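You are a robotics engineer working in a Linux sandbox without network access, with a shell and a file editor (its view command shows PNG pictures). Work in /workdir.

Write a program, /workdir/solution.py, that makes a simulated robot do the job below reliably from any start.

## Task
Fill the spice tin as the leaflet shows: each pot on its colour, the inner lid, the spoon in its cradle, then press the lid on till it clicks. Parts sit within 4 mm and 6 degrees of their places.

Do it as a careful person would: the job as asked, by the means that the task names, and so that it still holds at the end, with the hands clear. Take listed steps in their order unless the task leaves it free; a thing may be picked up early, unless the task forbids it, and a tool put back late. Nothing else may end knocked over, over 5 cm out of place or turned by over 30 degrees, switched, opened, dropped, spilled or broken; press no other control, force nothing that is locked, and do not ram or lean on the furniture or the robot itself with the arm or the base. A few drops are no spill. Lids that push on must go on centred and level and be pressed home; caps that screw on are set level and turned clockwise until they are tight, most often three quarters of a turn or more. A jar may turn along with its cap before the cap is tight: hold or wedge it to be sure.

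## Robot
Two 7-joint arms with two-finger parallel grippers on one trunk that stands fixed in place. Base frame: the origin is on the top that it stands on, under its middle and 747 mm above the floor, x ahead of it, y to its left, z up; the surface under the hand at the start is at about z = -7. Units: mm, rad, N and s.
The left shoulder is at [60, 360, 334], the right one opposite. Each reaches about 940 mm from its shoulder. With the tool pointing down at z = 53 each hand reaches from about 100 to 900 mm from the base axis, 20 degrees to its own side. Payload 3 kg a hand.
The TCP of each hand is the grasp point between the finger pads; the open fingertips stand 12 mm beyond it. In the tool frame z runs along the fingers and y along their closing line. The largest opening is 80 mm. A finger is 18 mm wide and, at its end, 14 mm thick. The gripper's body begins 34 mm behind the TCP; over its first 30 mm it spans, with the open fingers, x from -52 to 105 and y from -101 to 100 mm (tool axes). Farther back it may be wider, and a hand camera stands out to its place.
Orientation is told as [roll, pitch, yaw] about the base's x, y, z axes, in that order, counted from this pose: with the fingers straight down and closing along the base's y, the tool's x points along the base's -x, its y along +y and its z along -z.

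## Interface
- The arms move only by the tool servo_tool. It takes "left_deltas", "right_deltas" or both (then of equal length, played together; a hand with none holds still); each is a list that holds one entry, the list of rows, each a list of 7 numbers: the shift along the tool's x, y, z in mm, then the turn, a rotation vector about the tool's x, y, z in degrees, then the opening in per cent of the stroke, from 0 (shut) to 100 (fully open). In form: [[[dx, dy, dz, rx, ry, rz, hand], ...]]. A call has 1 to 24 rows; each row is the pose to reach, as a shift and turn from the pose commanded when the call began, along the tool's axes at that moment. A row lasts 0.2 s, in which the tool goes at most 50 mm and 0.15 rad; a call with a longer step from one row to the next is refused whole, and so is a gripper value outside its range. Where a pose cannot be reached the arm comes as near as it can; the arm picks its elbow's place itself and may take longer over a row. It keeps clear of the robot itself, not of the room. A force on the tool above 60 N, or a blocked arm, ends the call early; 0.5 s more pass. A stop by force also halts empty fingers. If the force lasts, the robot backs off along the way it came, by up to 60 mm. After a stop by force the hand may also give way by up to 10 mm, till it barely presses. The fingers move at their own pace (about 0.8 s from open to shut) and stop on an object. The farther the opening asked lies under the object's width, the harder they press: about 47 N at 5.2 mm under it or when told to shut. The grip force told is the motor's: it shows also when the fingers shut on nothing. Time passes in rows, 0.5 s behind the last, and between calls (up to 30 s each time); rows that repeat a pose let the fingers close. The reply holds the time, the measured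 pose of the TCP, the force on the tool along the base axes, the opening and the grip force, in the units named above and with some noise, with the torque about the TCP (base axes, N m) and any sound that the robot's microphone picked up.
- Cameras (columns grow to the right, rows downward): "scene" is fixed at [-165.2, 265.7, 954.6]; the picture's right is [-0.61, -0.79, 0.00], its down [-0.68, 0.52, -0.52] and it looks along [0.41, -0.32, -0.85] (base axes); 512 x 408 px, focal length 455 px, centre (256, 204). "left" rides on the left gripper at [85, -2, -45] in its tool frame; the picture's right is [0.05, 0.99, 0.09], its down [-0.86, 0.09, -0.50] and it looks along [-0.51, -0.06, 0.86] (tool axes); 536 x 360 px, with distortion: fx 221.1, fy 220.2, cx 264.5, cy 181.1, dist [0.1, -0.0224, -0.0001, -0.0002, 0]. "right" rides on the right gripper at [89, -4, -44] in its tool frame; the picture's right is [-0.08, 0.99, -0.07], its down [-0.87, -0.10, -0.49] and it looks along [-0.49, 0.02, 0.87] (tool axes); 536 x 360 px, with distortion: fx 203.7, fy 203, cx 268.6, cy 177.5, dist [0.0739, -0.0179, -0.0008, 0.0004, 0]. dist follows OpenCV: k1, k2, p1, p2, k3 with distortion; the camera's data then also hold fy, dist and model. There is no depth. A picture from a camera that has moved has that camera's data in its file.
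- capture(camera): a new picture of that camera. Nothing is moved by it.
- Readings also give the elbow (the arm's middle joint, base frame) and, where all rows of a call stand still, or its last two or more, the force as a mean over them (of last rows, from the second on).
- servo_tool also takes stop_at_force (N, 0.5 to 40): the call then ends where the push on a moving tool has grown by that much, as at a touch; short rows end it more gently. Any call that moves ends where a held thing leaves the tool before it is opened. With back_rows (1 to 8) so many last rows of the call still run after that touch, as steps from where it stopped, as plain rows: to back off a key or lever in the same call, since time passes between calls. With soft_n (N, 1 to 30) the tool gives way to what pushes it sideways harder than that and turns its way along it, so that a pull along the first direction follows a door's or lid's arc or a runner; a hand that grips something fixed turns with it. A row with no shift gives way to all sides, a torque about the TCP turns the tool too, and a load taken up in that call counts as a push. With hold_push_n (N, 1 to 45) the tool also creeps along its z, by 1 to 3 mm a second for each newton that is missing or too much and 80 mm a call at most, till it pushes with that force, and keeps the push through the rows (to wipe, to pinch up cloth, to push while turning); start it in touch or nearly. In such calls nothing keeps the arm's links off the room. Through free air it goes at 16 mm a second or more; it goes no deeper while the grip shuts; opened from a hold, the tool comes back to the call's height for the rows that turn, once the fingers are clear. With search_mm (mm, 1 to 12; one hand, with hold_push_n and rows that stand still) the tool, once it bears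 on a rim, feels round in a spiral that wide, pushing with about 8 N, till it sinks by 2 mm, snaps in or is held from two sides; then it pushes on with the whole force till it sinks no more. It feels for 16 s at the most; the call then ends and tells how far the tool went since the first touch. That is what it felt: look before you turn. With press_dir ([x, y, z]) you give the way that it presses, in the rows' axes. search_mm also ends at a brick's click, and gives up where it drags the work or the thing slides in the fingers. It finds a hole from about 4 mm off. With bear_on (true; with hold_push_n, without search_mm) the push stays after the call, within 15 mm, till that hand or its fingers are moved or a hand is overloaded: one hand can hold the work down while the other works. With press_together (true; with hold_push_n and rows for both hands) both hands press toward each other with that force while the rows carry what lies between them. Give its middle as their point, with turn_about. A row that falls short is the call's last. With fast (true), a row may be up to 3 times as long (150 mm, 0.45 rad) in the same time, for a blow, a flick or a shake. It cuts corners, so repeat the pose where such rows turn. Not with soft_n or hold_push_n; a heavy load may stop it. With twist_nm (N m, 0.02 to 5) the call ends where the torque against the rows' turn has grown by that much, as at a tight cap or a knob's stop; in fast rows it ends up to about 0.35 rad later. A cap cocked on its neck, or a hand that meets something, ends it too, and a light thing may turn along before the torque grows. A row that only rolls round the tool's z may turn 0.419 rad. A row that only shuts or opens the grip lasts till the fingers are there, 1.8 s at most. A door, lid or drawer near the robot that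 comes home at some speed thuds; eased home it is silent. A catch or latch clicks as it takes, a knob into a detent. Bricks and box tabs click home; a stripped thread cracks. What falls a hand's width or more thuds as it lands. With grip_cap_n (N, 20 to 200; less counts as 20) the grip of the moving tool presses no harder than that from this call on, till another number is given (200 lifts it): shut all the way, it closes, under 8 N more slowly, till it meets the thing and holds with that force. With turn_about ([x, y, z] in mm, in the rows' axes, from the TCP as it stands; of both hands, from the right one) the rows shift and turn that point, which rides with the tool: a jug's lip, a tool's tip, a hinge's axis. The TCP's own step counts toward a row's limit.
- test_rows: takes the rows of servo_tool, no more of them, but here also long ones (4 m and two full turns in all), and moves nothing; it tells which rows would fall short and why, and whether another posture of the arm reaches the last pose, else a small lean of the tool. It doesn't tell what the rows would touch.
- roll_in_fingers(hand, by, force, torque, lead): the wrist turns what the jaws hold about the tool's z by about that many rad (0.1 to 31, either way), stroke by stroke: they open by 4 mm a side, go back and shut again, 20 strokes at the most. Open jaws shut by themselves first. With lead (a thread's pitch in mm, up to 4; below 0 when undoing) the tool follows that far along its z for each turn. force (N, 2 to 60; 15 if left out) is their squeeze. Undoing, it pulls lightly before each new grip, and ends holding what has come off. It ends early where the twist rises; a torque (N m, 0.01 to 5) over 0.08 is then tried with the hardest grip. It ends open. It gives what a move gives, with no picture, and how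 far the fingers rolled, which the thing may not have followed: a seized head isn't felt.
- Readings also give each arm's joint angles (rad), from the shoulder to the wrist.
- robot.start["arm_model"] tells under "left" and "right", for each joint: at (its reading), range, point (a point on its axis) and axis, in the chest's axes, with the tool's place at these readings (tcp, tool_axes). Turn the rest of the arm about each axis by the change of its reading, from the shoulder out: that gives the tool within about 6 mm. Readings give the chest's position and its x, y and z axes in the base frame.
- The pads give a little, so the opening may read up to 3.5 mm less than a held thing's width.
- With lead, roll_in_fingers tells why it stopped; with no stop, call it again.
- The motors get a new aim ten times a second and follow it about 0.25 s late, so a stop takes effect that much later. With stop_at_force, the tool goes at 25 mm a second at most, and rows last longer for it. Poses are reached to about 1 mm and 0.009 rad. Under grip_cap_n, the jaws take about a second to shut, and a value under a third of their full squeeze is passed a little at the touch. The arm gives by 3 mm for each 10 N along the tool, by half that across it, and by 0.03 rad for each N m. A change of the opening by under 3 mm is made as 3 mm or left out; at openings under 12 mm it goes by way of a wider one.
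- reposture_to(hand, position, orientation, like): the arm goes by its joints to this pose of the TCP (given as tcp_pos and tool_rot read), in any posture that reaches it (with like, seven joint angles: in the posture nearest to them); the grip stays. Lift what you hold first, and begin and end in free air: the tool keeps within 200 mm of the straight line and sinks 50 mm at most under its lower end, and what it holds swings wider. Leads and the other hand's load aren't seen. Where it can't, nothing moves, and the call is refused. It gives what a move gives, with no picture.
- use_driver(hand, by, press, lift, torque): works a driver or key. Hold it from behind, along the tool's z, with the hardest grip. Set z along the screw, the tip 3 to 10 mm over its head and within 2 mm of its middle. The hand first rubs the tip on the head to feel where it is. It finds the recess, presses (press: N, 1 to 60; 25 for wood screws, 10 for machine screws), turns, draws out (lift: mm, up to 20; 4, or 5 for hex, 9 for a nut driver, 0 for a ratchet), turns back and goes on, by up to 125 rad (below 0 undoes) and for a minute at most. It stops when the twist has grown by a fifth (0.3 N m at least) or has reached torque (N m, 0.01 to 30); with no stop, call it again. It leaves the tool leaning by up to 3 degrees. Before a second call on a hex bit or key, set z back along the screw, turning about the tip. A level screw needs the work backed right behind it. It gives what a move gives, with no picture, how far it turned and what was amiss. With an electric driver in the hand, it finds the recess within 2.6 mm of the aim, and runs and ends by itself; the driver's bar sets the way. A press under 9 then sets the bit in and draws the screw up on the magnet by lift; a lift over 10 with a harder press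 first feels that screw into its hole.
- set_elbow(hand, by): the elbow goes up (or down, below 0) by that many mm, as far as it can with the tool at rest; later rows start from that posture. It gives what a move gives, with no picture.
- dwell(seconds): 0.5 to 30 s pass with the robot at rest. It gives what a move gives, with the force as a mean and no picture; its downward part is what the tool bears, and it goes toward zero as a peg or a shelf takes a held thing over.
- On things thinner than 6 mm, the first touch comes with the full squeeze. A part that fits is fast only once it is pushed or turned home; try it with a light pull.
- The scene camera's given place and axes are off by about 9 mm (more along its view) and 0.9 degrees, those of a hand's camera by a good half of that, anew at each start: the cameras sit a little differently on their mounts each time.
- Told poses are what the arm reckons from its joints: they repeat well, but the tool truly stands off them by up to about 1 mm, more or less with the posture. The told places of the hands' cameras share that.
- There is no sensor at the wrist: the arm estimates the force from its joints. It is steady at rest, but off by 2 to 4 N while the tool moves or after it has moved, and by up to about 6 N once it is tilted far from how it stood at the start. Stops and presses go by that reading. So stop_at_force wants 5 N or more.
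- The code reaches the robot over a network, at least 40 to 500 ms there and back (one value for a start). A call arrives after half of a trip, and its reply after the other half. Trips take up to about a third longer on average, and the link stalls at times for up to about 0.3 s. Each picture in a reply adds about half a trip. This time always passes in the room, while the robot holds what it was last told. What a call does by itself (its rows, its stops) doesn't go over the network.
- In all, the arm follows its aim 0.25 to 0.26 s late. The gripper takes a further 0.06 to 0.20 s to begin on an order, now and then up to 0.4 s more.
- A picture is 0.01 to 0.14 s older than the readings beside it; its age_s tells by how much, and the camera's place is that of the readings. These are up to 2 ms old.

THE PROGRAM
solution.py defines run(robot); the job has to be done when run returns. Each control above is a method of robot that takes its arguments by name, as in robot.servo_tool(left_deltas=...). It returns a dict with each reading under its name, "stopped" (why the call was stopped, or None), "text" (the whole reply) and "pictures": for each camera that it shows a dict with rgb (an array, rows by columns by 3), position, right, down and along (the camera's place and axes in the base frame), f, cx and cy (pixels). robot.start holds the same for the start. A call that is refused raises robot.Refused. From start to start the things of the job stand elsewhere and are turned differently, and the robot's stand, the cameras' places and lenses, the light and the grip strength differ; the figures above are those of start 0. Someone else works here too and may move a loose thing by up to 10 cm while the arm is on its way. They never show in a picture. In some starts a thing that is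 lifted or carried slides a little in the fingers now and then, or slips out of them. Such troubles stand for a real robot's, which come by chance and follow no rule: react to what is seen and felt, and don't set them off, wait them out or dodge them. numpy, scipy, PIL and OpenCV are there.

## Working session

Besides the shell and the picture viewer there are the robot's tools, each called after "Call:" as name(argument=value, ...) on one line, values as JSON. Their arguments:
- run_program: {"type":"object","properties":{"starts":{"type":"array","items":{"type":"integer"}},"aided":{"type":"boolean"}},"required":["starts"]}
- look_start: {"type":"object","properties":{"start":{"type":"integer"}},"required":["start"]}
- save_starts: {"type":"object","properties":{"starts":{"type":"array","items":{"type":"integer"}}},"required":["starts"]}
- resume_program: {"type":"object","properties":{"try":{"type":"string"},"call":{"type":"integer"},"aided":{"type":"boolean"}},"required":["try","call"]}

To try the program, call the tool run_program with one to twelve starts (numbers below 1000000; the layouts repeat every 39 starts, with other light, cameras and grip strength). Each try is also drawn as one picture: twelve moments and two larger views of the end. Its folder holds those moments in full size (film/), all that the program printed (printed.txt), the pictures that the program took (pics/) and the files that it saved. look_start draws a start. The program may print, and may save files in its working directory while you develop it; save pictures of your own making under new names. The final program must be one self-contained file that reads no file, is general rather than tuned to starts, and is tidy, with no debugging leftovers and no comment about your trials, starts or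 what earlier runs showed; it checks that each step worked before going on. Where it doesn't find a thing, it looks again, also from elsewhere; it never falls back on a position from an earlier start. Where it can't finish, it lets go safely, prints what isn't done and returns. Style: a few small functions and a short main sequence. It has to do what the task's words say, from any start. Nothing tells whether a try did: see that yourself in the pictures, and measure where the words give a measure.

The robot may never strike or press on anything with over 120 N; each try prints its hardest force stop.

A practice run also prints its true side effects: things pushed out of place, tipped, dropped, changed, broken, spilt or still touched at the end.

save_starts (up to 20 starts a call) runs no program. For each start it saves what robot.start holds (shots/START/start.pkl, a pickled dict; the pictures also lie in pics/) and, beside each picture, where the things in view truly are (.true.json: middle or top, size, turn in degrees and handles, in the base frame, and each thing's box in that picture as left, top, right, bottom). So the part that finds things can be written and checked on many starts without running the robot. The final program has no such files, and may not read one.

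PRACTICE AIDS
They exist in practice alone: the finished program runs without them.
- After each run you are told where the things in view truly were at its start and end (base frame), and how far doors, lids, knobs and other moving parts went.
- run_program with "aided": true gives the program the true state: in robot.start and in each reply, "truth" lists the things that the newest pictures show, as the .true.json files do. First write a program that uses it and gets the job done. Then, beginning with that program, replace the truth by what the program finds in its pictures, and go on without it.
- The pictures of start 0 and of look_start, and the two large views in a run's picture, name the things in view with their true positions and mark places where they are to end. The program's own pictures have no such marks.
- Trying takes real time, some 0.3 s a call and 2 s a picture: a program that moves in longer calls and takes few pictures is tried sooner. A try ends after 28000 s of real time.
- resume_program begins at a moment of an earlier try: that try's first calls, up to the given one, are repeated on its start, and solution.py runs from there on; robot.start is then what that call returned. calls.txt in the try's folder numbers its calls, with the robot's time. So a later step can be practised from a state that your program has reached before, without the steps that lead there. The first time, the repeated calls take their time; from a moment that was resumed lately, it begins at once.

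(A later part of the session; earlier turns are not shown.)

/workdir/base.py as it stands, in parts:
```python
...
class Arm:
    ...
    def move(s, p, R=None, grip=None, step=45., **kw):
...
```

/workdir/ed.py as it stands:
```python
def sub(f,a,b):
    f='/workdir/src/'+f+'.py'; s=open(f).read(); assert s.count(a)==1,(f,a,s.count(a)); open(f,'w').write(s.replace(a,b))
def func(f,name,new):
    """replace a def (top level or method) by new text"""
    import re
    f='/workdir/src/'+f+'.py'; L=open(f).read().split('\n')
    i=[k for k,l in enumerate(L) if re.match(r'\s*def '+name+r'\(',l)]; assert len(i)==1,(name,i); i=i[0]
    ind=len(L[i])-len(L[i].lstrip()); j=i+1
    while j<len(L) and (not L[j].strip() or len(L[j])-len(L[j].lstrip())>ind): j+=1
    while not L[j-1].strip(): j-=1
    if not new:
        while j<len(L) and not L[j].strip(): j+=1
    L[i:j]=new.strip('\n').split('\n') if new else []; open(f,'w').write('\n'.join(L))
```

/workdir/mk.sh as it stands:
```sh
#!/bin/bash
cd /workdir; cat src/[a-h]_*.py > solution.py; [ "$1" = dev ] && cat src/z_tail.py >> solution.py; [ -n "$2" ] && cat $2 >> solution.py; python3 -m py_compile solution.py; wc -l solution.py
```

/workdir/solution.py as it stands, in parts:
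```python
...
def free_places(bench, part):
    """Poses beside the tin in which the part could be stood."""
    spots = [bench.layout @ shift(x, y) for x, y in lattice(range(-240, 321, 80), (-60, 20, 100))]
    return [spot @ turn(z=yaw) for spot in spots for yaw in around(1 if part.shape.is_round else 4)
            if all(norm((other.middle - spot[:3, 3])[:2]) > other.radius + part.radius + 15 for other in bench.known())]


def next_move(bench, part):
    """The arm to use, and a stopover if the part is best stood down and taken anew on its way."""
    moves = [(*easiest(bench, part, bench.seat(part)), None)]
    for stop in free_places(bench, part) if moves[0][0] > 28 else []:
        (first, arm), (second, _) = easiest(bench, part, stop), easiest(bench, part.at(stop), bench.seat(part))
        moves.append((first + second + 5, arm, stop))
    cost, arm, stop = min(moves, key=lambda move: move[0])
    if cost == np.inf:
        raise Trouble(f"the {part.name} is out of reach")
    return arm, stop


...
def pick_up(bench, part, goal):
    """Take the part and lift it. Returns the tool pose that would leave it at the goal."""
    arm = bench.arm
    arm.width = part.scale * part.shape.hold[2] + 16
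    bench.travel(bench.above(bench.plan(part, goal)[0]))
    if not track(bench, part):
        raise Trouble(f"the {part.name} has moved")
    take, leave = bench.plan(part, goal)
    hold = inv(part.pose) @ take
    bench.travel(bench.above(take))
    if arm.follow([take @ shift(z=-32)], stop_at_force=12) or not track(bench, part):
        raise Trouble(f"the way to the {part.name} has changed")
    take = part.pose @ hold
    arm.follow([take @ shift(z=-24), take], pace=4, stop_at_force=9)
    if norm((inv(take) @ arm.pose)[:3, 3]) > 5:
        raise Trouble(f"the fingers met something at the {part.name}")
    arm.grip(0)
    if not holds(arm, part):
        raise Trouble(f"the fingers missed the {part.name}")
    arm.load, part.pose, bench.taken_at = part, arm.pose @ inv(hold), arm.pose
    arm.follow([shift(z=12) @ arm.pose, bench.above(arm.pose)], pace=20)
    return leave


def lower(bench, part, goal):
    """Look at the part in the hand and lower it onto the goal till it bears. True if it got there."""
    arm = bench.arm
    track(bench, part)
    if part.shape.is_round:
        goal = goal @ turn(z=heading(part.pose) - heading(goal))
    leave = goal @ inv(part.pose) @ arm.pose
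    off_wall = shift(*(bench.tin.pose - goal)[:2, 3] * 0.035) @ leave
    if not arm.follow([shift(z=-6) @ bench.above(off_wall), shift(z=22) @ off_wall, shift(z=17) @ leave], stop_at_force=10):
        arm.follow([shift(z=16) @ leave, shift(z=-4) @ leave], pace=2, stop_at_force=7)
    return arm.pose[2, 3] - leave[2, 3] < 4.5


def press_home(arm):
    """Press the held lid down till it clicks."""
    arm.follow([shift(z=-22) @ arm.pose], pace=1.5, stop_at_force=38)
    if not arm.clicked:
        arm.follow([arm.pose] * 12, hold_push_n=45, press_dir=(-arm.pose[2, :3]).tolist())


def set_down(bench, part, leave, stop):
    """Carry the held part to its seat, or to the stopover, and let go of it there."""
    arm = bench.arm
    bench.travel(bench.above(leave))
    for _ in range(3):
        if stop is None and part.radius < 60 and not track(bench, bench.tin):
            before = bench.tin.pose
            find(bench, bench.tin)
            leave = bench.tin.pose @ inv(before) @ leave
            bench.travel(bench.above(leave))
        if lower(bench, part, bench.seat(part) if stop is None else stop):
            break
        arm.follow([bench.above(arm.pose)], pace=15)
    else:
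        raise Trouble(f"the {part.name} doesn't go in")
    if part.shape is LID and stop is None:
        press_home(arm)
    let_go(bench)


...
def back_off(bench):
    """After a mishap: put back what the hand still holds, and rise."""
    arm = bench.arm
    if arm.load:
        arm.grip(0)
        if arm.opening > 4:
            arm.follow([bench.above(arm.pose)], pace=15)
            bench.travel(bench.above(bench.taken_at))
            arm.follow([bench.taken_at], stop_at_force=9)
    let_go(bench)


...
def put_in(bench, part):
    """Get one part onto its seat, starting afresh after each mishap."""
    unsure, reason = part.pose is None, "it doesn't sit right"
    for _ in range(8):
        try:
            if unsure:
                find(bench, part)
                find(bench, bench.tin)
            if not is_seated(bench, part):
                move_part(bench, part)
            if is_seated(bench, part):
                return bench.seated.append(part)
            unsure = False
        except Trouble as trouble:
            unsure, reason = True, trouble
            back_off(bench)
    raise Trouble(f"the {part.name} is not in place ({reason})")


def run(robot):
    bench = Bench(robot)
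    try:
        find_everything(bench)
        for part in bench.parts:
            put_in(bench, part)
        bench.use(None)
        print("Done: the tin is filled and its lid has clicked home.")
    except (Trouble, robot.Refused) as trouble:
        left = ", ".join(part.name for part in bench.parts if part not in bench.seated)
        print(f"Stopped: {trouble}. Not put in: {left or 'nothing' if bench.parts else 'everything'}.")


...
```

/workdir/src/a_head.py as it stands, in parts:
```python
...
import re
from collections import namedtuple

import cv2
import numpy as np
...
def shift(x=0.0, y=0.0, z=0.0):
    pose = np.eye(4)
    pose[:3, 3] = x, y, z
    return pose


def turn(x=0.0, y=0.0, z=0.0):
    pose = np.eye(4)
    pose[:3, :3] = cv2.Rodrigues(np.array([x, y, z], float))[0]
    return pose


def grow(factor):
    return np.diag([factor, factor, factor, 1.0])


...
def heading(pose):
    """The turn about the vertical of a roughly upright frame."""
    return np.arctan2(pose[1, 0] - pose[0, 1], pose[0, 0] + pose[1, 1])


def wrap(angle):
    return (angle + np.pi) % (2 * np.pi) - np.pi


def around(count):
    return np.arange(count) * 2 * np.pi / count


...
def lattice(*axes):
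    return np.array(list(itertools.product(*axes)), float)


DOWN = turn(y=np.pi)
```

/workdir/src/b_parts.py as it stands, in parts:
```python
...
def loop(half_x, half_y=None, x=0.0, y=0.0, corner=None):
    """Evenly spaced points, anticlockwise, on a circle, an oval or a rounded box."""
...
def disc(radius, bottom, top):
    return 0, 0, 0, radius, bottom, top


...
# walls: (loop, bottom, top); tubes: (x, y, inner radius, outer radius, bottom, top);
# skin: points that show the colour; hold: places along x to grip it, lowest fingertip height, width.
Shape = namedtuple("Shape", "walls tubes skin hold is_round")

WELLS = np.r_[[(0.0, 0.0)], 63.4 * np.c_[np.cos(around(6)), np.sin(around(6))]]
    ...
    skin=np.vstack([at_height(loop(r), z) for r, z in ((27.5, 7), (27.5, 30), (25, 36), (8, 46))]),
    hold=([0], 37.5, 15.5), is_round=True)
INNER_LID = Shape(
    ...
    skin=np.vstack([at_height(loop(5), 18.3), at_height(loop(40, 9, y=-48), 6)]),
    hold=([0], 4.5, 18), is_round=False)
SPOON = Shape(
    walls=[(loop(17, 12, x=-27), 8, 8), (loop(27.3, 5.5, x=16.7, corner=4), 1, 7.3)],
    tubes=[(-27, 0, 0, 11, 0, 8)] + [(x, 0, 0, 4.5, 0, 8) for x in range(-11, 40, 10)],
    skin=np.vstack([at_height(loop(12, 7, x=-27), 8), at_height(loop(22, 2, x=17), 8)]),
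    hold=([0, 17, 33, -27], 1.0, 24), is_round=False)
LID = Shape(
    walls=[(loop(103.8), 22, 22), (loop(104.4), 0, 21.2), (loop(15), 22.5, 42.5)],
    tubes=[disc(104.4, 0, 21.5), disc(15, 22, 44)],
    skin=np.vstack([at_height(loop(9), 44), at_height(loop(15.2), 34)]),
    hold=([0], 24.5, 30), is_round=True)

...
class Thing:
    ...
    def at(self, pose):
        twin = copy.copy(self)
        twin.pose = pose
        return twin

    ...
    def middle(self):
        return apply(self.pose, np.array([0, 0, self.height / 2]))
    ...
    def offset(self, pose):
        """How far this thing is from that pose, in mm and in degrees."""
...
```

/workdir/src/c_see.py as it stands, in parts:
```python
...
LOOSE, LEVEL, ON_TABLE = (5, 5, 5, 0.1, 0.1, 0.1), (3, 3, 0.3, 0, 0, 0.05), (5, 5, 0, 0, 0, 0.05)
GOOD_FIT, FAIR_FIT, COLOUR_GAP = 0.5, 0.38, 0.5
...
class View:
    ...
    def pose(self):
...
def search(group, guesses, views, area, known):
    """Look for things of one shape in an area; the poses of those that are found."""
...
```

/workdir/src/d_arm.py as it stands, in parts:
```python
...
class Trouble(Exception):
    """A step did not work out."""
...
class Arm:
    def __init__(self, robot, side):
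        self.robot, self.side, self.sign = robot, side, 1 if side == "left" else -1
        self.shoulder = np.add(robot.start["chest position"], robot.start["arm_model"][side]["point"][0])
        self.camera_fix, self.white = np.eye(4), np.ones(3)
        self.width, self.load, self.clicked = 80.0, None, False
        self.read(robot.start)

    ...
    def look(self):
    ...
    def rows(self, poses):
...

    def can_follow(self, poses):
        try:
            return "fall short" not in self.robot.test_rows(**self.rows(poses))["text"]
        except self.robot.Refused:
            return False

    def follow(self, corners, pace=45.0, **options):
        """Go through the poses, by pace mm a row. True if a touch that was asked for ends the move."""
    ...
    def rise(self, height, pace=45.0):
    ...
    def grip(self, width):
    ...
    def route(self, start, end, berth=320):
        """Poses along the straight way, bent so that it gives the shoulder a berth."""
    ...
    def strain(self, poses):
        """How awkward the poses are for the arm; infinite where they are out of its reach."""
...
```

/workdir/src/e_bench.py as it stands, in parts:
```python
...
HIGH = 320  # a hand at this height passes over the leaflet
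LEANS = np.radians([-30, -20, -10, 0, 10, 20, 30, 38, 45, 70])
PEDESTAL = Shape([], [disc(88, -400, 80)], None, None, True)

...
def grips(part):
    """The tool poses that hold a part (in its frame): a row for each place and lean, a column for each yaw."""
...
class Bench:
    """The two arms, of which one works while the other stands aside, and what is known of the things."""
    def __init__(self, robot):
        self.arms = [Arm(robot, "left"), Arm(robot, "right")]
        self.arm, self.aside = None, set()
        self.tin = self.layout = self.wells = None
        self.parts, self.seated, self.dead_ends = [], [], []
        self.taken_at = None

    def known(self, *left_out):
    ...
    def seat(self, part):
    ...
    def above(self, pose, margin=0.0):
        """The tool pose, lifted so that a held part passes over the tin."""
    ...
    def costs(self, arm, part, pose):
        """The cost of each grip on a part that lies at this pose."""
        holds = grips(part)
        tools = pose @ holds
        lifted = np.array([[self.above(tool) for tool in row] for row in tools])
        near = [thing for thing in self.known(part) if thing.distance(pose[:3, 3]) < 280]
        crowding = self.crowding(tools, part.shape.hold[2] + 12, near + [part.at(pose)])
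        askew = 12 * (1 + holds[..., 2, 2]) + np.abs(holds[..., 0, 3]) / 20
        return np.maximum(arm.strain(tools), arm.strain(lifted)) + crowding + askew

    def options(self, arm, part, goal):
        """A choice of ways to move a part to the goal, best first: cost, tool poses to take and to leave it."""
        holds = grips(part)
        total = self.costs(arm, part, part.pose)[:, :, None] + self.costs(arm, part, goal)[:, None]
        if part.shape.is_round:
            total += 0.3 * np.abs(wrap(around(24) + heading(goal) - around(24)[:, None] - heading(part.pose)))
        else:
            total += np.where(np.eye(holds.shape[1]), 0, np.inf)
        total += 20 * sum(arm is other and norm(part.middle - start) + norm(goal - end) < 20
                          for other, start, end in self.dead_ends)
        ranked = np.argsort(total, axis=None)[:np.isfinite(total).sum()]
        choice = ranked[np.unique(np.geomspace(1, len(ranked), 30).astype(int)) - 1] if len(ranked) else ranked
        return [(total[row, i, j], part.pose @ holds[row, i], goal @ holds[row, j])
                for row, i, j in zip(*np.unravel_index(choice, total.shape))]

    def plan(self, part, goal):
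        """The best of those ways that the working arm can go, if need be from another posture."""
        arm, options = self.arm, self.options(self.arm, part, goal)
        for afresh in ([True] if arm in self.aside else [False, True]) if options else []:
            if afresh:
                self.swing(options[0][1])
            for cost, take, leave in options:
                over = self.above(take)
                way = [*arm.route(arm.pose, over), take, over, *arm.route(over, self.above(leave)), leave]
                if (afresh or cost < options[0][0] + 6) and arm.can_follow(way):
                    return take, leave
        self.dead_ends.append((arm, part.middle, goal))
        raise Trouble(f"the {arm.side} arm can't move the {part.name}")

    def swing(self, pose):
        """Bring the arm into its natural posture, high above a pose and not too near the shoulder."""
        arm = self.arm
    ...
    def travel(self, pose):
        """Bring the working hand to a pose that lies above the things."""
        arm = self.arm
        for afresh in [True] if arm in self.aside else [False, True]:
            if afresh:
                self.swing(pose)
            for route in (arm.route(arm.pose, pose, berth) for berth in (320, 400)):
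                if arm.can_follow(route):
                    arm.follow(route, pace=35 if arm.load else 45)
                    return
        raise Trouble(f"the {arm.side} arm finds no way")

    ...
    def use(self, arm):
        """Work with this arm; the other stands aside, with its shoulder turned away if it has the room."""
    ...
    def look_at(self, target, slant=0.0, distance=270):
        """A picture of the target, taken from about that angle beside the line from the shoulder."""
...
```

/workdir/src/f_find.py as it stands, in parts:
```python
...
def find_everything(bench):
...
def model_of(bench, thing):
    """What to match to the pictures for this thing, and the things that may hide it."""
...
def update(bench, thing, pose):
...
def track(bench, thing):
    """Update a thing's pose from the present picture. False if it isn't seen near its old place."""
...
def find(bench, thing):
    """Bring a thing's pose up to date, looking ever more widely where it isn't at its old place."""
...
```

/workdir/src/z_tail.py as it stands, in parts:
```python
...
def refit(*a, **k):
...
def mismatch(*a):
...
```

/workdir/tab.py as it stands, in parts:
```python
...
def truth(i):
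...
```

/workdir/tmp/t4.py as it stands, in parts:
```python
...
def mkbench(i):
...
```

```bash
cd /workdir && python3 - <<'E'
from ed import *
func('d_arm','can_follow','''    def reaches(self, poses):
        """How many of the poses the arm could go through in turn."""
        try:
            short = re.search(r"fall short: row (\\d+)", self.robot.test_rows(**self.rows(poses))["text"])
        except self.robot.Refused:
            return 0
        return int(short[1]) - 1 if short else len(poses)
''')
sub('e_bench','if arm.can_follow(route):','if arm.reaches(route) == len(route):')
sub('e_bench','disc(88, -400, 80)','disc(92, -400, 80)')
sub('e_bench','''        total += 20 * sum(arm is other and norm(part.middle - start) + norm(goal - end) < 20
                          for other, start, end in self.dead_ends)
''','')
sub('e_bench','''        return np.maximum(arm.strain(tools), arm.strain(lifted)) + crowding + askew
''','''        failed = sum(norm((tools - tried) @ grow(60), axis=(-2, -1)) < 20 for tried in arm.dead_ends)
        return np.maximum(arm.strain(tools), arm.strain(lifted)) + crowding + askew + 20 * failed
''')
func('e_bench','plan','''    def plan(self, part, goal):
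        """The best of those ways that the working arm can go, if need be from another posture."""
        arm, options = self.arm, self.options(self.arm, part, goal)
        for afresh in ([True] if arm in self.aside else [False, True]) if options else []:
            if afresh:
                self.swing(options[0][1])
            for _, take, leave in (option for option in options if afresh or option[0] < options[0][0] + 6):
                over = self.above(take)
                there, onward = [*arm.route(arm.pose, over), take, over], [*arm.route(over, self.above(leave)), leave]
                reached = arm.reaches(there + onward)
                if reached == len(there + onward):
                    return take, leave
                if afresh:
                    arm.dead_ends.append(take if reached < len(there) else leave)
        raise Trouble(f"the {arm.side} arm can't move the {part.name}")
''')
sub('e_bench','self.parts, self.seated, self.dead_ends = [], [], []','self.parts, self.seated = [], []')
sub('d_arm','self.width, self.load, self.clicked = 80.0, None, False','self.width, self.load, self.clicked, self.dead_ends = 80.0, None, False, []')
E
cat > tmp/t8.py <<'E'
import sys; sys.path.insert(0,'/workdir/tmp')
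from t4 import *
for i in range(39):
    b=mkbench(i)
    if not b or 'spoon' not in [p.name for p in b.parts]: print(i,'-',truth(i).get('brass spice spoon',{}).get('centre')); continue
    b.arm=b.arms[1]
    for p in b.parts:
        if p.name=='spoon': break
        p.pose=b.seat(p)
    out=[]
    for a in b.arms:
        o=b.options(a,p,b.seat(p)); c=b.costs(a,p,p.pose)
        out.append(a.side[0]+' take%.0f n%d '%(c.min(),np.isfinite(c).sum())+' '.join('%d:x%d/%d'%(c,(inv(p.frame)@tk)[0,3].round(),round(np.degrees(np.arcsin(lv[2,0])))) for c,tk,lv in o[:2]))
    print(i,p.middle[:2].round(),round(np.degrees(heading(p.pose))),' | '.join(out))
E
python3 tmp/t8.py
```

```text
0 [ 260. -284.] -88 l take4 n37 8:x0/20 8:x17/10 | r take11 n5 18:x0/38 21:x17/38
1 [ 216. -268.] -90 l take6 n8  | r take10 n4 19:x0/38 19:x0/45
2 [ 225. -260.] -87 l take6 n14 14:x-27/0 17:x-27/-10 | r take11 n4 17:x0/38 19:x0/45
3 - None
4 [ 210. -290.] -95 l take9 n2  | r take34 n1 41:x0/45
5 [245. -29.] -95 l take2 n26 7:x0/20 8:x17/10 | r take1 n26 6:x0/0 6:x0/10
6 [ 261. -233.] -92 l take2 n41 8:x0/20 8:x0/10 | r take4 n13 12:x0/30 13:x-27/20
7 - None
8 [ 298. -210.] 81 l take3 n16  | r take2 n16 
9 [ 250. -229.] -90 l take2 n41 8:x0/20 8:x0/10 | r take4 n13 12:x0/30 13:x0/38
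10 - None
11 [ 224. -286.] -93 l take7 n3  | r take11 n3 20:x0/45 20:x0/38
12 [ 256. -236.] -89 l take2 n36 6:x0/20 8:x17/10 | r take6 n11 10:x0/30 12:x0/38
13 [ 237. -285.] -91 l take6 n7  | r take10 n4 17:x0/45 17:x0/38
14 - [261.0, -250.0, 22.0]
15 [227. 121.] -88 l take2 n23 18:x17/45 18:x17/38 | r take1 n33 7:x17/-10 8:x17/0
16 [ 255. -282.] 99 l take2 n61 10:x0/10 10:x0/0 | r take9 n8 29:x17/45 29:x0/45
17 - [235.0, -268.0, 19.0]
18 [ 243. -263.] -94 l take4 n18 9:x0/10 10:x-27/20 | r take7 n9 14:x0/38 15:x0/30
19 [ 255. -251.] -57 l take1 n61 6:x0/0 6:x0/-10 | r take10 n5 29:x17/45 32:x33/45
20 [ 266. -254.] -83 l take2 n50 7:x0/20 8:x17/10 | r take7 n10 14:x0/38 14:x0/30
21 [ 217. -290.] -91 l take9 n4  | r take14 n1 22:x0/45
22 - None
23 [ 200. -255.] -84 l take6 n9 16:x-27/10 16:x-27/20 | r take10 n3 21:x0/45 22:x0/38
24 - None
25 [ 244. -265.] -92 l take4 n24 11:x17/-10 11:x0/10 | r take7 n9 17:x0/38 17:x-27/30
26 - [250.0, -275.0, 19.0]
27 [222. 221.] -91 l take5 n14  | r take1 n43 11:x0/-10 16:x0/-20
28 - [253.0, -247.0, 13.0]
29 [249.  -7.] -90 l take2 n22 7:x0/20 8:x17/20 | r take1 n26 5:x0/0 5:x0/10
30 [ 254. -262.] -88 l take2 n45 7:x0/10 8:x0/0 | r take6 n11 15:x-27/30 15:x0/38
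31 [239.  56.] -86 l take2 n26 13:x17/30 13:x0/30 | r take1 n26 6:x0/0 6:x0/10
32 - [221.0, -273.0, 15.0]
33 [ 243. -251.] -119 l take2 n11 7:x17/10 8:x17/0 | r take4 n12 10:x0/30 11:x0/38
34 [260. 143.] -92 l take2 n24 17:x17/38 17:x17/45 | r take1 n41 5:x0/0 5:x0/-10
35 [217. 150.] 104 l take2 n30  | r take1 n26 31:x33/20 43:x17/30
36 - [238.0, -264.0, 14.0]
37 [ 230. -272.] -67 l take20 n3 24:x17/0 29:x17/0 | r takeinf n0 
38 [ 198. -281.] 85 l take7 n4 13:x33/10 14:x17/20 | r take11 n3 
```

```bash
cd /workdir && python3 - <<'E'
from ed import *
sub('a_head','from collections import namedtuple\n','from collections import namedtuple\nfrom contextlib import suppress\n')
sub('b_parts','''# skin: points that show the colour; hold: places along x to grip it, lowest fingertip height, width.
Shape = namedtuple("Shape", "walls tubes skin hold is_round")
''','''# skin: points that show the colour.
Shape = namedtuple("Shape", "walls tubes skin hold is_round")
# places: (x, angle askew) at which to grip; tips: the fingertips' height; width: that of the grip.
Hold = namedtuple("Hold", "places tips width")
''')
sub('b_parts','hold=([0], 37.5, 15.5)','hold=Hold([(0, 0)], 37.5, 15.5)')
sub('b_parts','hold=([0], 4.5, 18)','hold=Hold([(0, 0)], 4.5, 18)')
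sub('b_parts','hold=([0], 24.5, 30)','hold=Hold([(0, 0)], 24.5, 30)')
sub('b_parts','hold=([0, 17, 33, -27], 1.0, 24)','hold=Hold([(0, 0), (17, 0), (33, 0), (-27, 0), (15, 0.6), (15, -0.6)], 1.5, 24)')
sub('b_parts','walls=[(loop(17, 12, x=-27), 8, 8), (loop(27.3, 5.5, x=16.7, corner=4), 1, 7.3)]','walls=[(loop(16.6, 11.6, x=-27), 7.7, 7.7), (loop(27, 5.2, x=16.5, corner=4), 1.5, 7)]')
func('e_bench','grips','''def grips(part, shut):
    """The tool poses that hold a part (in its frame): a row for each place and lean, a column for each yaw.

    Fingers that come down askew turn the part into line as they shut.
    """
    places, tips, _ = part.shape.hold
    yaws = around(2 if part.shape is SPOON else 24)
    return np.array([[shift(part.scale * x, 0, part.scale * tips + 12 * np.cos(lean) + 8 * np.sin(abs(lean)))
                      @ turn(z=yaw if shut else yaw + askew) @ turn(y=lean) @ DOWN for yaw in yaws]
                     for x, askew in places for lean in LEANS])
''')
func('e_bench','seat','''    def goal(self, part, stop=None):
        """Where the part is to go: to its seat in the tin, unless there is a stopover."""
        return self.tin.pose @ shift(*self.tin.scale * part.seat[:3, 3]) if stop is None else stop
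''')
func('e_bench','costs','''    def costs(self, arm, part, holds):
        """The cost of each of these grips on the part."""
        tools = part.pose @ holds
        lifted = np.array([[self.above(tool) for tool in row] for row in tools])
        near = [thing for thing in self.known(part) if thing.distance(part.middle) < 280]
        crowding = self.crowding(tools, part.shape.hold.width + 12, near + [part])
        unsteady = 12 * (1 + holds[..., 2, 2]) + np.abs(holds[..., 0, 3]) / 20
        failed = sum(norm((tools - tried) @ grow(60), axis=(-2, -1)) < 20 for tried in arm.dead_ends)
        return np.maximum(arm.strain(tools), arm.strain(lifted)) + crowding + unsteady + 20 * failed
''')
func('e_bench','options','''    def options(self, arm, part, stop):
        """A choice of ways to move a part to its goal, best first: cost, tool poses to take and to leave it."""
        goal, takes, leaves = self.goal(part, stop), grips(part, shut=False), grips(part, shut=True)
        total = self.costs(arm, part, takes)[:, :, None] + self.costs(arm, part.at(goal), leaves)[:, None]
        total[np.any(takes != leaves, axis=(1, 2, 3))] += np.inf if stop is None else 6
        if part.shape.is_round:
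            total += 0.3 * np.abs(wrap(around(24) + heading(goal) - around(24)[:, None] - heading(part.pose)))
        else:
            total += np.where(np.eye(takes.shape[1]), 0, np.inf)
        ranked = np.argsort(total, axis=None)[:np.isfinite(total).sum()]
        choice = ranked[np.unique(np.geomspace(1, len(ranked), 30).astype(int)) - 1] if len(ranked) else ranked
        return [(total[row, i, j], part.pose @ takes[row, i], goal @ leaves[row, j])
                for row, i, j in zip(*np.unravel_index(choice, total.shape))]
''')
sub('e_bench','def plan(self, part, goal):','def plan(self, part, stop):')
sub('e_bench','self.options(self.arm, part, goal)','self.options(self.arm, part, stop)')
func('f_find','track','''def track(bench, thing, *earlier):
    """Update a thing's pose from the present picture and earlier ones. False if it isn't near its old place."""
    (model, covers), view = model_of(bench, thing), bench.arm.look()
    seen, score = refit(model, [view, *earlier], covers, ON_TABLE if thing is bench.tin else LOOSE)
    colour = None if thing is bench.arm.load else thing.colour
    if score < GOOD_FIT or mismatch(seen, colour, [view], covers) > 1.3 * COLOUR_GAP:
        return False
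    update(bench, thing, seen.pose)
    return True
''')
E
cat > src/g_job.py <<'E'


# ---------------------------------------------------------------- the job

def easiest(bench, part, stop=None):
    """The least cost of moving the part to its goal, and the arm that has it."""
    costs = [min((cost for cost, _, _ in bench.options(arm, part, stop)), default=np.inf) + 4 * (arm is not bench.arm)
             for arm in bench.arms]
    return min(costs), bench.arms[np.argmin(costs)]


def free_places(bench, part):
    """Poses beside the tin in which the part could be stood."""
    spots = [bench.layout @ shift(x, y) for x, y in lattice(range(-240, 321, 80), (-60, 20, 100))]
    return [spot @ turn(z=yaw) for spot in spots for yaw in around(1 if part.shape.is_round else 4)
            if all(norm((other.middle - spot[:3, 3])[:2]) > other.radius + part.radius + 15 for other in bench.known())]


def next_move(bench, part):
    """The arm to use, and a stopover if the part is best stood down and taken anew on its way."""
    moves = [(*easiest(bench, part), None)]
    for stop in free_places(bench, part) if moves[0][0] > 28 else []:
        (first, arm), (second, _) = easiest(bench, part, stop), easiest(bench, part.at(stop))
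        moves.append((first + second + 5, arm, stop))
    cost, arm, stop = min(moves, key=lambda move: move[0])
    if cost == np.inf:
        raise Trouble(f"the {part.name} is out of reach")
    return arm, stop


def holds(arm, part):
    return 5 < arm.opening < part.scale * part.shape.hold.width + 4


def pick_up(bench, part, stop):
    """Take the part and lift it. Returns the tool pose that would leave it at its goal."""
    arm = bench.arm
    arm.width = part.scale * part.shape.hold.width + 16
    bench.travel(bench.above(bench.plan(part, stop)[0]))
    if not track(bench, part):
        raise Trouble(f"the {part.name} has moved")
    from_above, (take, leave) = arm.look(), bench.plan(part, stop)
    hold = inv(part.pose) @ take
    bench.travel(bench.above(take))
    if arm.follow([take @ shift(z=-32)], stop_at_force=12) or not track(bench, part, from_above):
        raise Trouble(f"the way to the {part.name} has changed")
    take = part.pose @ hold
    arm.follow([take @ shift(z=-24), take], pace=4, stop_at_force=9)
    if norm((inv(take) @ arm.pose)[:3, 3]) > 5:
        raise Trouble(f"the fingers met something at the {part.name}")
    arm.grip(0)
    if not holds(arm, part):
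        raise Trouble(f"the fingers missed the {part.name}")
    arm.load, part.pose, bench.taken_at = part, arm.pose @ inv(leave) @ bench.goal(part, stop), arm.pose
    arm.follow([shift(z=12) @ arm.pose, bench.above(arm.pose)], pace=20)
    return leave


def lower(bench, part, goal):
    """Look at the part in the hand and lower it onto the goal till it bears. True if it got there."""
    arm = bench.arm
    track(bench, part)
    if part.shape.is_round:
        goal = goal @ turn(z=heading(part.pose) - heading(goal))
    leave = goal @ inv(part.pose) @ arm.pose
    off_wall = shift(*(bench.tin.pose - goal)[:2, 3] * 0.035) @ leave
    if not arm.follow([shift(z=-6) @ bench.above(off_wall), shift(z=22) @ off_wall, shift(z=17) @ leave], stop_at_force=10):
        arm.follow([shift(z=16) @ leave, shift(z=-4) @ leave], pace=2, stop_at_force=7)
    return arm.pose[2, 3] - leave[2, 3] < 5


def press_home(arm):
    """Press the held lid down till it clicks."""
    arm.follow([shift(z=-22) @ arm.pose], pace=1.5, stop_at_force=38)
    if not arm.clicked:
        arm.follow([arm.pose] * 12, hold_push_n=45, press_dir=(-arm.pose[2, :3]).tolist())


def set_down(bench, part, leave, stop):
    """Carry the held part to its goal and set it down there."""
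    arm = bench.arm
    bench.travel(bench.above(leave))
    for _ in range(3):
        if stop is None and part.radius < 60 and not track(bench, bench.tin):
            before = bench.tin.pose
            find(bench, bench.tin)
            leave = bench.tin.pose @ inv(before) @ leave
            bench.travel(bench.above(leave))
        if lower(bench, part, bench.goal(part, stop)):
            break
        arm.follow([bench.above(arm.pose)], pace=15)
    else:
        raise Trouble(f"the {part.name} doesn't go in")
    if part.shape is LID and stop is None:
        press_home(arm)
    part.pose[2, 3] = bench.goal(part, stop)[2, 3]


def let_go(bench):
    """Open the fingers a little and rise. Returns a picture taken on the way."""
    arm = bench.arm
    arm.load = None
    if arm.width == 0:
        arm.grip(max(arm.opening, 11) + 9)
    arm.follow([arm.pose @ shift(z=-8), arm.pose @ shift(z=-25)])
    close_by = arm.look()
    arm.follow([bench.above(arm.pose)], pace=25)
    return close_by


def back_off(bench):
    """After a mishap: put back what the hand still holds, and rise."""
    arm = bench.arm
    if arm.load:
        arm.grip(0)
        if arm.opening > 4:
            arm.follow([bench.above(arm.pose)], pace=15)
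            bench.travel(bench.above(bench.taken_at))
            arm.follow([bench.taken_at], stop_at_force=9)
    let_go(bench)


def is_seated(bench, part):
    distance, angle = part.offset(bench.goal(part))
    return distance < 3.3 and angle < 5 and (part.shape is not LID or any(arm.clicked for arm in bench.arms))


def move_part(bench, part):
    arm, stop = next_move(bench, part)
    bench.use(arm)
    if part.radius > 60:
        bench.look_at(bench.tin.middle)
        find(bench, bench.tin)
        bench.use(arm)
    set_down(bench, part, pick_up(bench, part, stop), stop)
    close_by = let_go(bench)
    for thing in [part, bench.tin] if stop is None else [part]:
        if not track(bench, thing, close_by):
            find(bench, thing)


def put_in(bench, part):
    """Get one part onto its seat, starting afresh after each mishap."""
    unsure, reason = part.pose is None, "it doesn't sit right"
    for _ in range(10):
        try:
            if unsure:
                back_off(bench)
                find(bench, part)
                find(bench, bench.tin)
            if not is_seated(bench, part):
                move_part(bench, part)
            if is_seated(bench, part):
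                return bench.seated.append(part)
            unsure = False
        except Trouble as trouble:
            unsure, reason = True, trouble
    raise Trouble(f"the {part.name} is not in place ({reason})")


def run(robot):
    bench = Bench(robot)
    try:
        find_everything(bench)
        for part in bench.parts:
            put_in(bench, part)
        print("Done: the tin is filled and its lid has clicked home.")
    except (Trouble, robot.Refused) as trouble:
        left = ", ".join(part.name for part in bench.parts if part not in bench.seated)
        print(f"Stopped: {trouble}. Not put in: {left or 'all parts'}.")
        with suppress(Trouble, robot.Refused):
            back_off(bench)
    with suppress(Trouble, robot.Refused):
        bench.arm.rise(HIGH)
E
sed -i 's/b.seat(p)/b.goal(p)/g' src/z_tail.py tmp/t4.py; sed -i 's/self.arm, self.aside = None, set()/self.arm, self.aside = self.arms[0], set()/' src/e_bench.py
cat > tmp/t8.py <<'E'
import sys; sys.path.insert(0,'/workdir/tmp')
from t4 import *
for i in [4,8,21,35,37,38]:
    b=mkbench(i)
    b.arm=b.arms[1]
    for p in b.parts:
        if p.name=='spoon': break
        p.pose=b.goal(p)
    t0=time.time(); a,st=next_move(b,p); d=lambda p,o:' '.join('%d:x%d/%d/s%d'%(c,(inv(p.frame)@tk)[0,3].round(),round(np.degrees(np.arcsin(lv[2,0]))),np.degrees(heading(inv(p.pose)@tk@DOWN))) for c,tk,lv in o[:3])
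    print(i,a.side,d(p,b.options(a,p,st)),st is not None and (st[:2,3],np.degrees(heading(st)),[d(p.at(st),b.options(x,p.at(st),None)) for x in b.arms]),time.time()-t0)
E
python3 tmp/t8.py; ./mk.sh dev
```

```text
4 left 12:x-27/10/s180 14:x-27/20/s180 39:x15/45/s145 (array([432.54, 132.37]), np.float64(175.0), ['5:x0/10/s0 6:x0/20/s0 7:x17/0/s0', '5:x0/0/s180 5:x0/10/s180 6:x0/20/s180']) 3.8232409954071045
8 right 4:x0/20/s0 5:x0/10/s0 6:x17/10/s0 (array([416.7, 239.8]), np.float64(-175.00000000000003), ['6:x0/10/s0 7:x17/0/s0 8:x17/10/s0', '5:x0/0/s180 6:x0/10/s180 6:x0/-10/s180']) 2.877398729324341
21 right 21:x0/45/s180 False 0.07644486427307129
35 right 2:x0/0/s0 3:x0/10/s0 3:x0/-10/s0 (array([400.57,  30.79]), np.float64(91.0), ['29:x33/45/s0', '17:x33/30/s0 21:x33/20/s0 39:x17/30/s0']) 4.726287841796875
37 left 12:x15/10/s34 13:x15/20/s34 16:x15/30/s34 (array([384.37, 183.14]), np.float64(-84.0), ['5:x0/0/s0 5:x0/-10/s0 5:x0/10/s0', '5:x0/0/s180 5:x0/10/s180 6:x0/-10/s180']) 3.9431777000427246
38 left 13:x33/10/s0 14:x17/20/s0 14:x33/20/s0 False 0.07501721382141113
1147 solution.py
```

Call:
run_program(starts=[35,37,27], aided=true)

```text
start 35: the program ran to its end; ended at 40 s after 32 calls; force stops 0; side effects: none; picture: runs/013_start35/film.png
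truly, at the start (base frame, mm): yellow spice pot middle [429.0, 369.0, 34.0], turned -5.0 degrees; red spice pot middle [136.0, 506.0, 29.0], turned 70.0 degrees; green spice pot middle [329.0, 748.0, 23.0], turned 133.0 degrees; black spice pot middle [293.0, 612.0, 34.0], turned -57.0 degrees; blue spice pot middle [175.0, 651.0, 34.0], turned 174.0 degrees; orange spice pot middle [358.0, 543.0, 34.0], turned -36.0 degrees; purple spice pot middle [439.0, 630.0, 34.0], turned -146.0 degrees; flat inner lid middle [398.0, 135.0, 18.0], turned -168.0 degrees; brass spice spoon middle [217.0, 150.0, 19.0], turned 104.0 degrees; spice tin lid middle [211.0, -100.0, 27.0], turned 109.0 degrees; steel spice tin middle [295.0, 349.0, 44.0], turned -89.0 degrees; leaflet middle [609.0, 294.0, 130.0], turned -87.0 degrees; white prep board middle [325.0, 274.0, 7.0], turned -89.0 degrees
truly, at the end (base frame, mm): yellow spice pot middle [429.0, 369.0, 34.0], turned -5.0 degrees; red spice pot middle [136.0, 506.0, 29.0], turned 70.0 degrees; green spice pot middle [329.0, 748.0, 23.0], turned 133.0 degrees; black spice pot middle [293.0, 612.0, 34.0], turned -57.0 degrees; blue spice pot middle [175.0, 651.0, 34.0], turned 174.0 degrees; orange spice pot middle [358.0, 543.0, 34.0], turned -36.0 degrees; purple spice pot middle [439.0, 630.0, 34.0], turned -146.0 degrees; flat inner lid middle [398.0, 135.0, 18.0], turned -168.0 degrees; brass spice spoon middle [217.0, 150.0, 19.0], turned 104.0 degrees; spice tin lid middle [211.0, -100.0, 27.0], turned 109.0 degrees; leaflet middle [609.0, 294.0, 130.0], turned -87.0 degrees; steel spice tin middle [295.0, 349.0, 44.0], turned -89.0 degrees; white prep board middle [325.0, 274.0, 7.0], turned -89.0 degrees
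Stopped: the right arm finds no way. Not put in: all parts.

start 37: the program ran to its end; ended at 577 s after 387 calls; force stops 0; side effects: none; picture: runs/013_start37/film.png
truly, at the start (base frame, mm): yellow spice pot middle [347.0, 346.0, 20.0], turned 7.0 degrees; red spice pot middle [324.0, 87.0, 31.0], turned -62.0 degrees; green spice pot middle [467.0, -43.0, 31.0], turned -180.0 degrees; black spice pot middle [191.0, 129.0, 31.0], turned -139.0 degrees; blue spice pot middle [221.0, 207.0, 31.0], turned -12.0 degrees; orange spice pot middle [424.0, 249.0, 31.0], turned 15.0 degrees; purple spice pot middle [357.0, 195.0, 31.0], turned -12.0 degrees; flat inner lid middle [438.0, -265.0, 13.0], turned -115.0 degrees; brass spice spoon middle [230.0, -272.0, 12.0], turned -67.0 degrees; spice tin lid middle [266.0, -545.0, 23.0], turned 152.0 degrees; leaflet middle [633.0, -206.0, 126.0], turned -83.0 degrees; white prep board middle [346.0, -138.0, 2.0], turned -84.0 degrees; steel spice tin middle [310.0, -66.0, 42.0], turned -84.0 degrees
truly, at the end (base frame, mm): flat inner lid middle [309.0, -66.0, 75.0], turned -84.0 degrees; brass spice spoon middle [256.0, -71.0, 75.0], turned -89.0 degrees; spice tin lid middle [266.0, -545.0, 23.0], turned 152.0 degrees; steel spice tin middle [311.0, -66.0, 42.0], turned -84.0 degrees; white prep board middle [346.0, -138.0, 2.0], turned -84.0 degrees; green t-shirt middle [486.0, -792.0, -5.0], its own corners (two of the hem, then the upper outer ends) [[359.0, -1013.0, -5.0], [658.0, -979.0, -4.0], [703.0, -666.0, -4.0], [246.0, -717.0, -4.0]], the middle of its top edge [465.0, -613.0, -5.0], 100% lying open; leaflet middle [633.0, -206.0, 126.0], turned -83.0 degrees
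Stopped: the spoon is not in place (the spoon is out of reach). Not put in: spoon, lid.

start 27: the program ran to its end; ended at 38 s after 35 calls; force stops 0; side effects: none; picture: runs/013_start27/film.png
truly, at the start (base frame, mm): yellow spice pot middle [236.0, 731.0, 34.0], turned -42.0 degrees; red spice pot middle [411.0, 572.0, 34.0], turned 106.0 degrees; green spice pot middle [449.0, 658.0, 34.0], turned 114.0 degrees; black spice pot middle [319.0, 817.0, 23.0], turned 178.0 degrees; blue spice pot middle [228.0, 611.0, 34.0], turned 103.0 degrees; orange spice pot middle [439.0, 755.0, 34.0], turned 120.0 degrees; purple spice pot middle [352.0, 687.0, 34.0], turned 80.0 degrees; flat inner lid middle [418.0, 227.0, 16.0], turned 73.0 degrees; brass spice spoon middle [222.0, 221.0, 17.0], turned -91.0 degrees; spice tin lid middle [238.0, -32.0, 28.0], turned 26.0 degrees; steel spice tin middle [306.0, 429.0, 45.0], turned -91.0 degrees; white prep board middle [335.0, 349.0, 4.0], turned -91.0 degrees; leaflet middle [620.0, 346.0, 128.0], turned -91.0 degrees
truly, at the end (base frame, mm): yellow spice pot middle [236.0, 731.0, 34.0], turned -42.0 degrees; red spice pot middle [411.0, 572.0, 34.0], turned 106.0 degrees; green spice pot middle [449.0, 658.0, 34.0], turned 114.0 degrees; black spice pot middle [319.0, 817.0, 23.0], turned 178.0 degrees; blue spice pot middle [228.0, 611.0, 34.0], turned 103.0 degrees; orange spice pot middle [439.0, 755.0, 34.0], turned 120.0 degrees; purple spice pot middle [352.0, 687.0, 34.0], turned 80.0 degrees; flat inner lid middle [418.0, 227.0, 16.0], turned 73.0 degrees; brass spice spoon middle [222.0, 221.0, 17.0], turned -91.0 degrees; spice tin lid middle [238.0, -32.0, 28.0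], turned 26.0 degrees; steel spice tin middle [306.0, 429.0, 45.0], turned -91.0 degrees; white prep board middle [335.0, 349.0, 4.0], turned -91.0 degrees; leaflet middle [620.0, 346.0, 128.0], turned -91.0 degrees
Stopped: the right arm stopped: out of reach. Not put in: all parts.
```

```bash
cd /workdir && ./lg.py 013
```

```text
== 013_start27
 ~ ~ ~ s1.051/sc0.79 t2 ~ t2 !!36.0 TROUBLE the right arm stopped: out of reach!! !!36.9 TROUBLE the right arm stopped: out of reach!! !!37.9 TROUBLE the right arm stopped: out of reach!! END 37.9 cpu 3.64
== 013_start35
 ~ ~ ~ s0.949/sc0.77 t2 ~ t2 !!36.6 TROUBLE the right arm finds no way!! END 39.8 cpu 3.83
== 013_start37
 ~ ~ ~ s1.021/sc0.77 ~ ~ s1.023/sc0.80 [black pot c[190.2 131.6 28.1] yaw0.0 tilt0.0 ERR [-0.8 2.6 -2.9] ttilt 0] [spoon c[ 229.4 -273.9 8.9] yaw-69.7 tilt0.0 ERR [-0.6 -1.9 -3.1] dyaw -2.7 ttilt 5] [lid c[ 265.5 -544.4 20.4] yaw-0.0 tilt4.4 ERR [-0.5 0.6 -2.6] ttilt 4 (30.9s)]
79 purple: L dz1.0 =0.5/0.0
135 red: L dz0.3 =0.6/0.0
164 yellow: L dz0.4 =0.5/0.0
197 orange: L dz0.1 =0.6/0.0
229 green: L dz0.2 =0.4/0.0
259 blue: R ~ ~ dz0.8 {#46 blue ok sc0.54 mm0.23 e0.3 dt0} {#46 tin ok sc0.50 mm0.00 e0.6 dt0} =1.5/0.0
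299 black: R dz1.1 =0.8/0.0
330 inner: R dz0.8 =2.4/0.1
366 spoon: left STOPOVER [383.1 183.9 3.6] ~ ~ {#58 spoon ok sc0.71 mm0.09 e3.1 dt5} {#59 spoon ok sc0.70 mm0.21 e4.1 dt3} dz4.3 L dz4.9 {#67 spoon ok sc0.69 mm0.11 e3.5 dt8} NOT3.9/7.9 NOT3.9/7.9 L {#68 spoon ok sc0.73 mm0.06 e5.4 dt5} {#69 spoon ok sc0.66 mm0.06 e5.3 dt0} JAM6.1 dz0.6 {#73 spoon ok sc0.69 mm0.06 e3.5 dt1} {#73 tin ok sc0.54 mm0.00 e0.6 dt0} NOT5.3/1.1 NOT5.3/1.1 L {#74 spoon ok sc0.75 mm0.09 e5.9 dt3} {#75 spoon ok sc0.74 mm0.08 e5.9 dt0} dz0.9 {#78 spoon ok sc0.76 mm0.07 e4.4 dt4} {#78 tin ok sc0.54 mm0.00 e0.6 dt0} NOT4.8/4.1 NOT4.8/4.1 L {#79 spoon ok sc0.69 mm0.09 e6.5 dt7} {#80 spoon ok sc0.66 mm0.15 e6.3 dt0} !!514.3 TROUBLE the fingers missed the spoon!! {#82 spoon LOST sc0.29 mm-1.00 e6.3 dt0} {#83 spoon LOST sc0.43 mm-1.00 e6.3 dt0} <528.9 SEEK #85 True spoon c[ 197.5 -201.1 -2.8] yaw-79.4 tilt83.5 ERR [ -58.5 -130.1 -77.8] dyaw 9.6 ttilt 0 (9.1s)> !!528.9 TROUBLE the spoon is out of reach!! {#87 spoon LOST sc0.49 mm-1.00 e130.1 dt84} {#88 spoon ok sc0.55 mm0.47 e130.2 dt85} {#88 tin ok sc0.51 mm0.00 e0.6 dt0} !!547.7 TROUBLE the spoon is out of reach!! {#90 spoon ok sc0.55 mm0.47 e130.4 dt86} {#90 tin LOST sc0.50 mm-1.00 e0.6 dt0} !!556.6 TROUBLE the spoon is out of reach!! {#93 spoon ok sc0.55 mm0.50 e127.2 dt81} !!562.9 TROUBLE the spoon is out of reach!! {#95 spoon ok sc0.68 mm0.48 e126.7 dt74} !!569.4 TROUBLE the spoon is out of reach!! !!569.4 TROUBLE the spoon is not in place (the spoon is out of reach)!! END 576.6 cpu 76.8
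```

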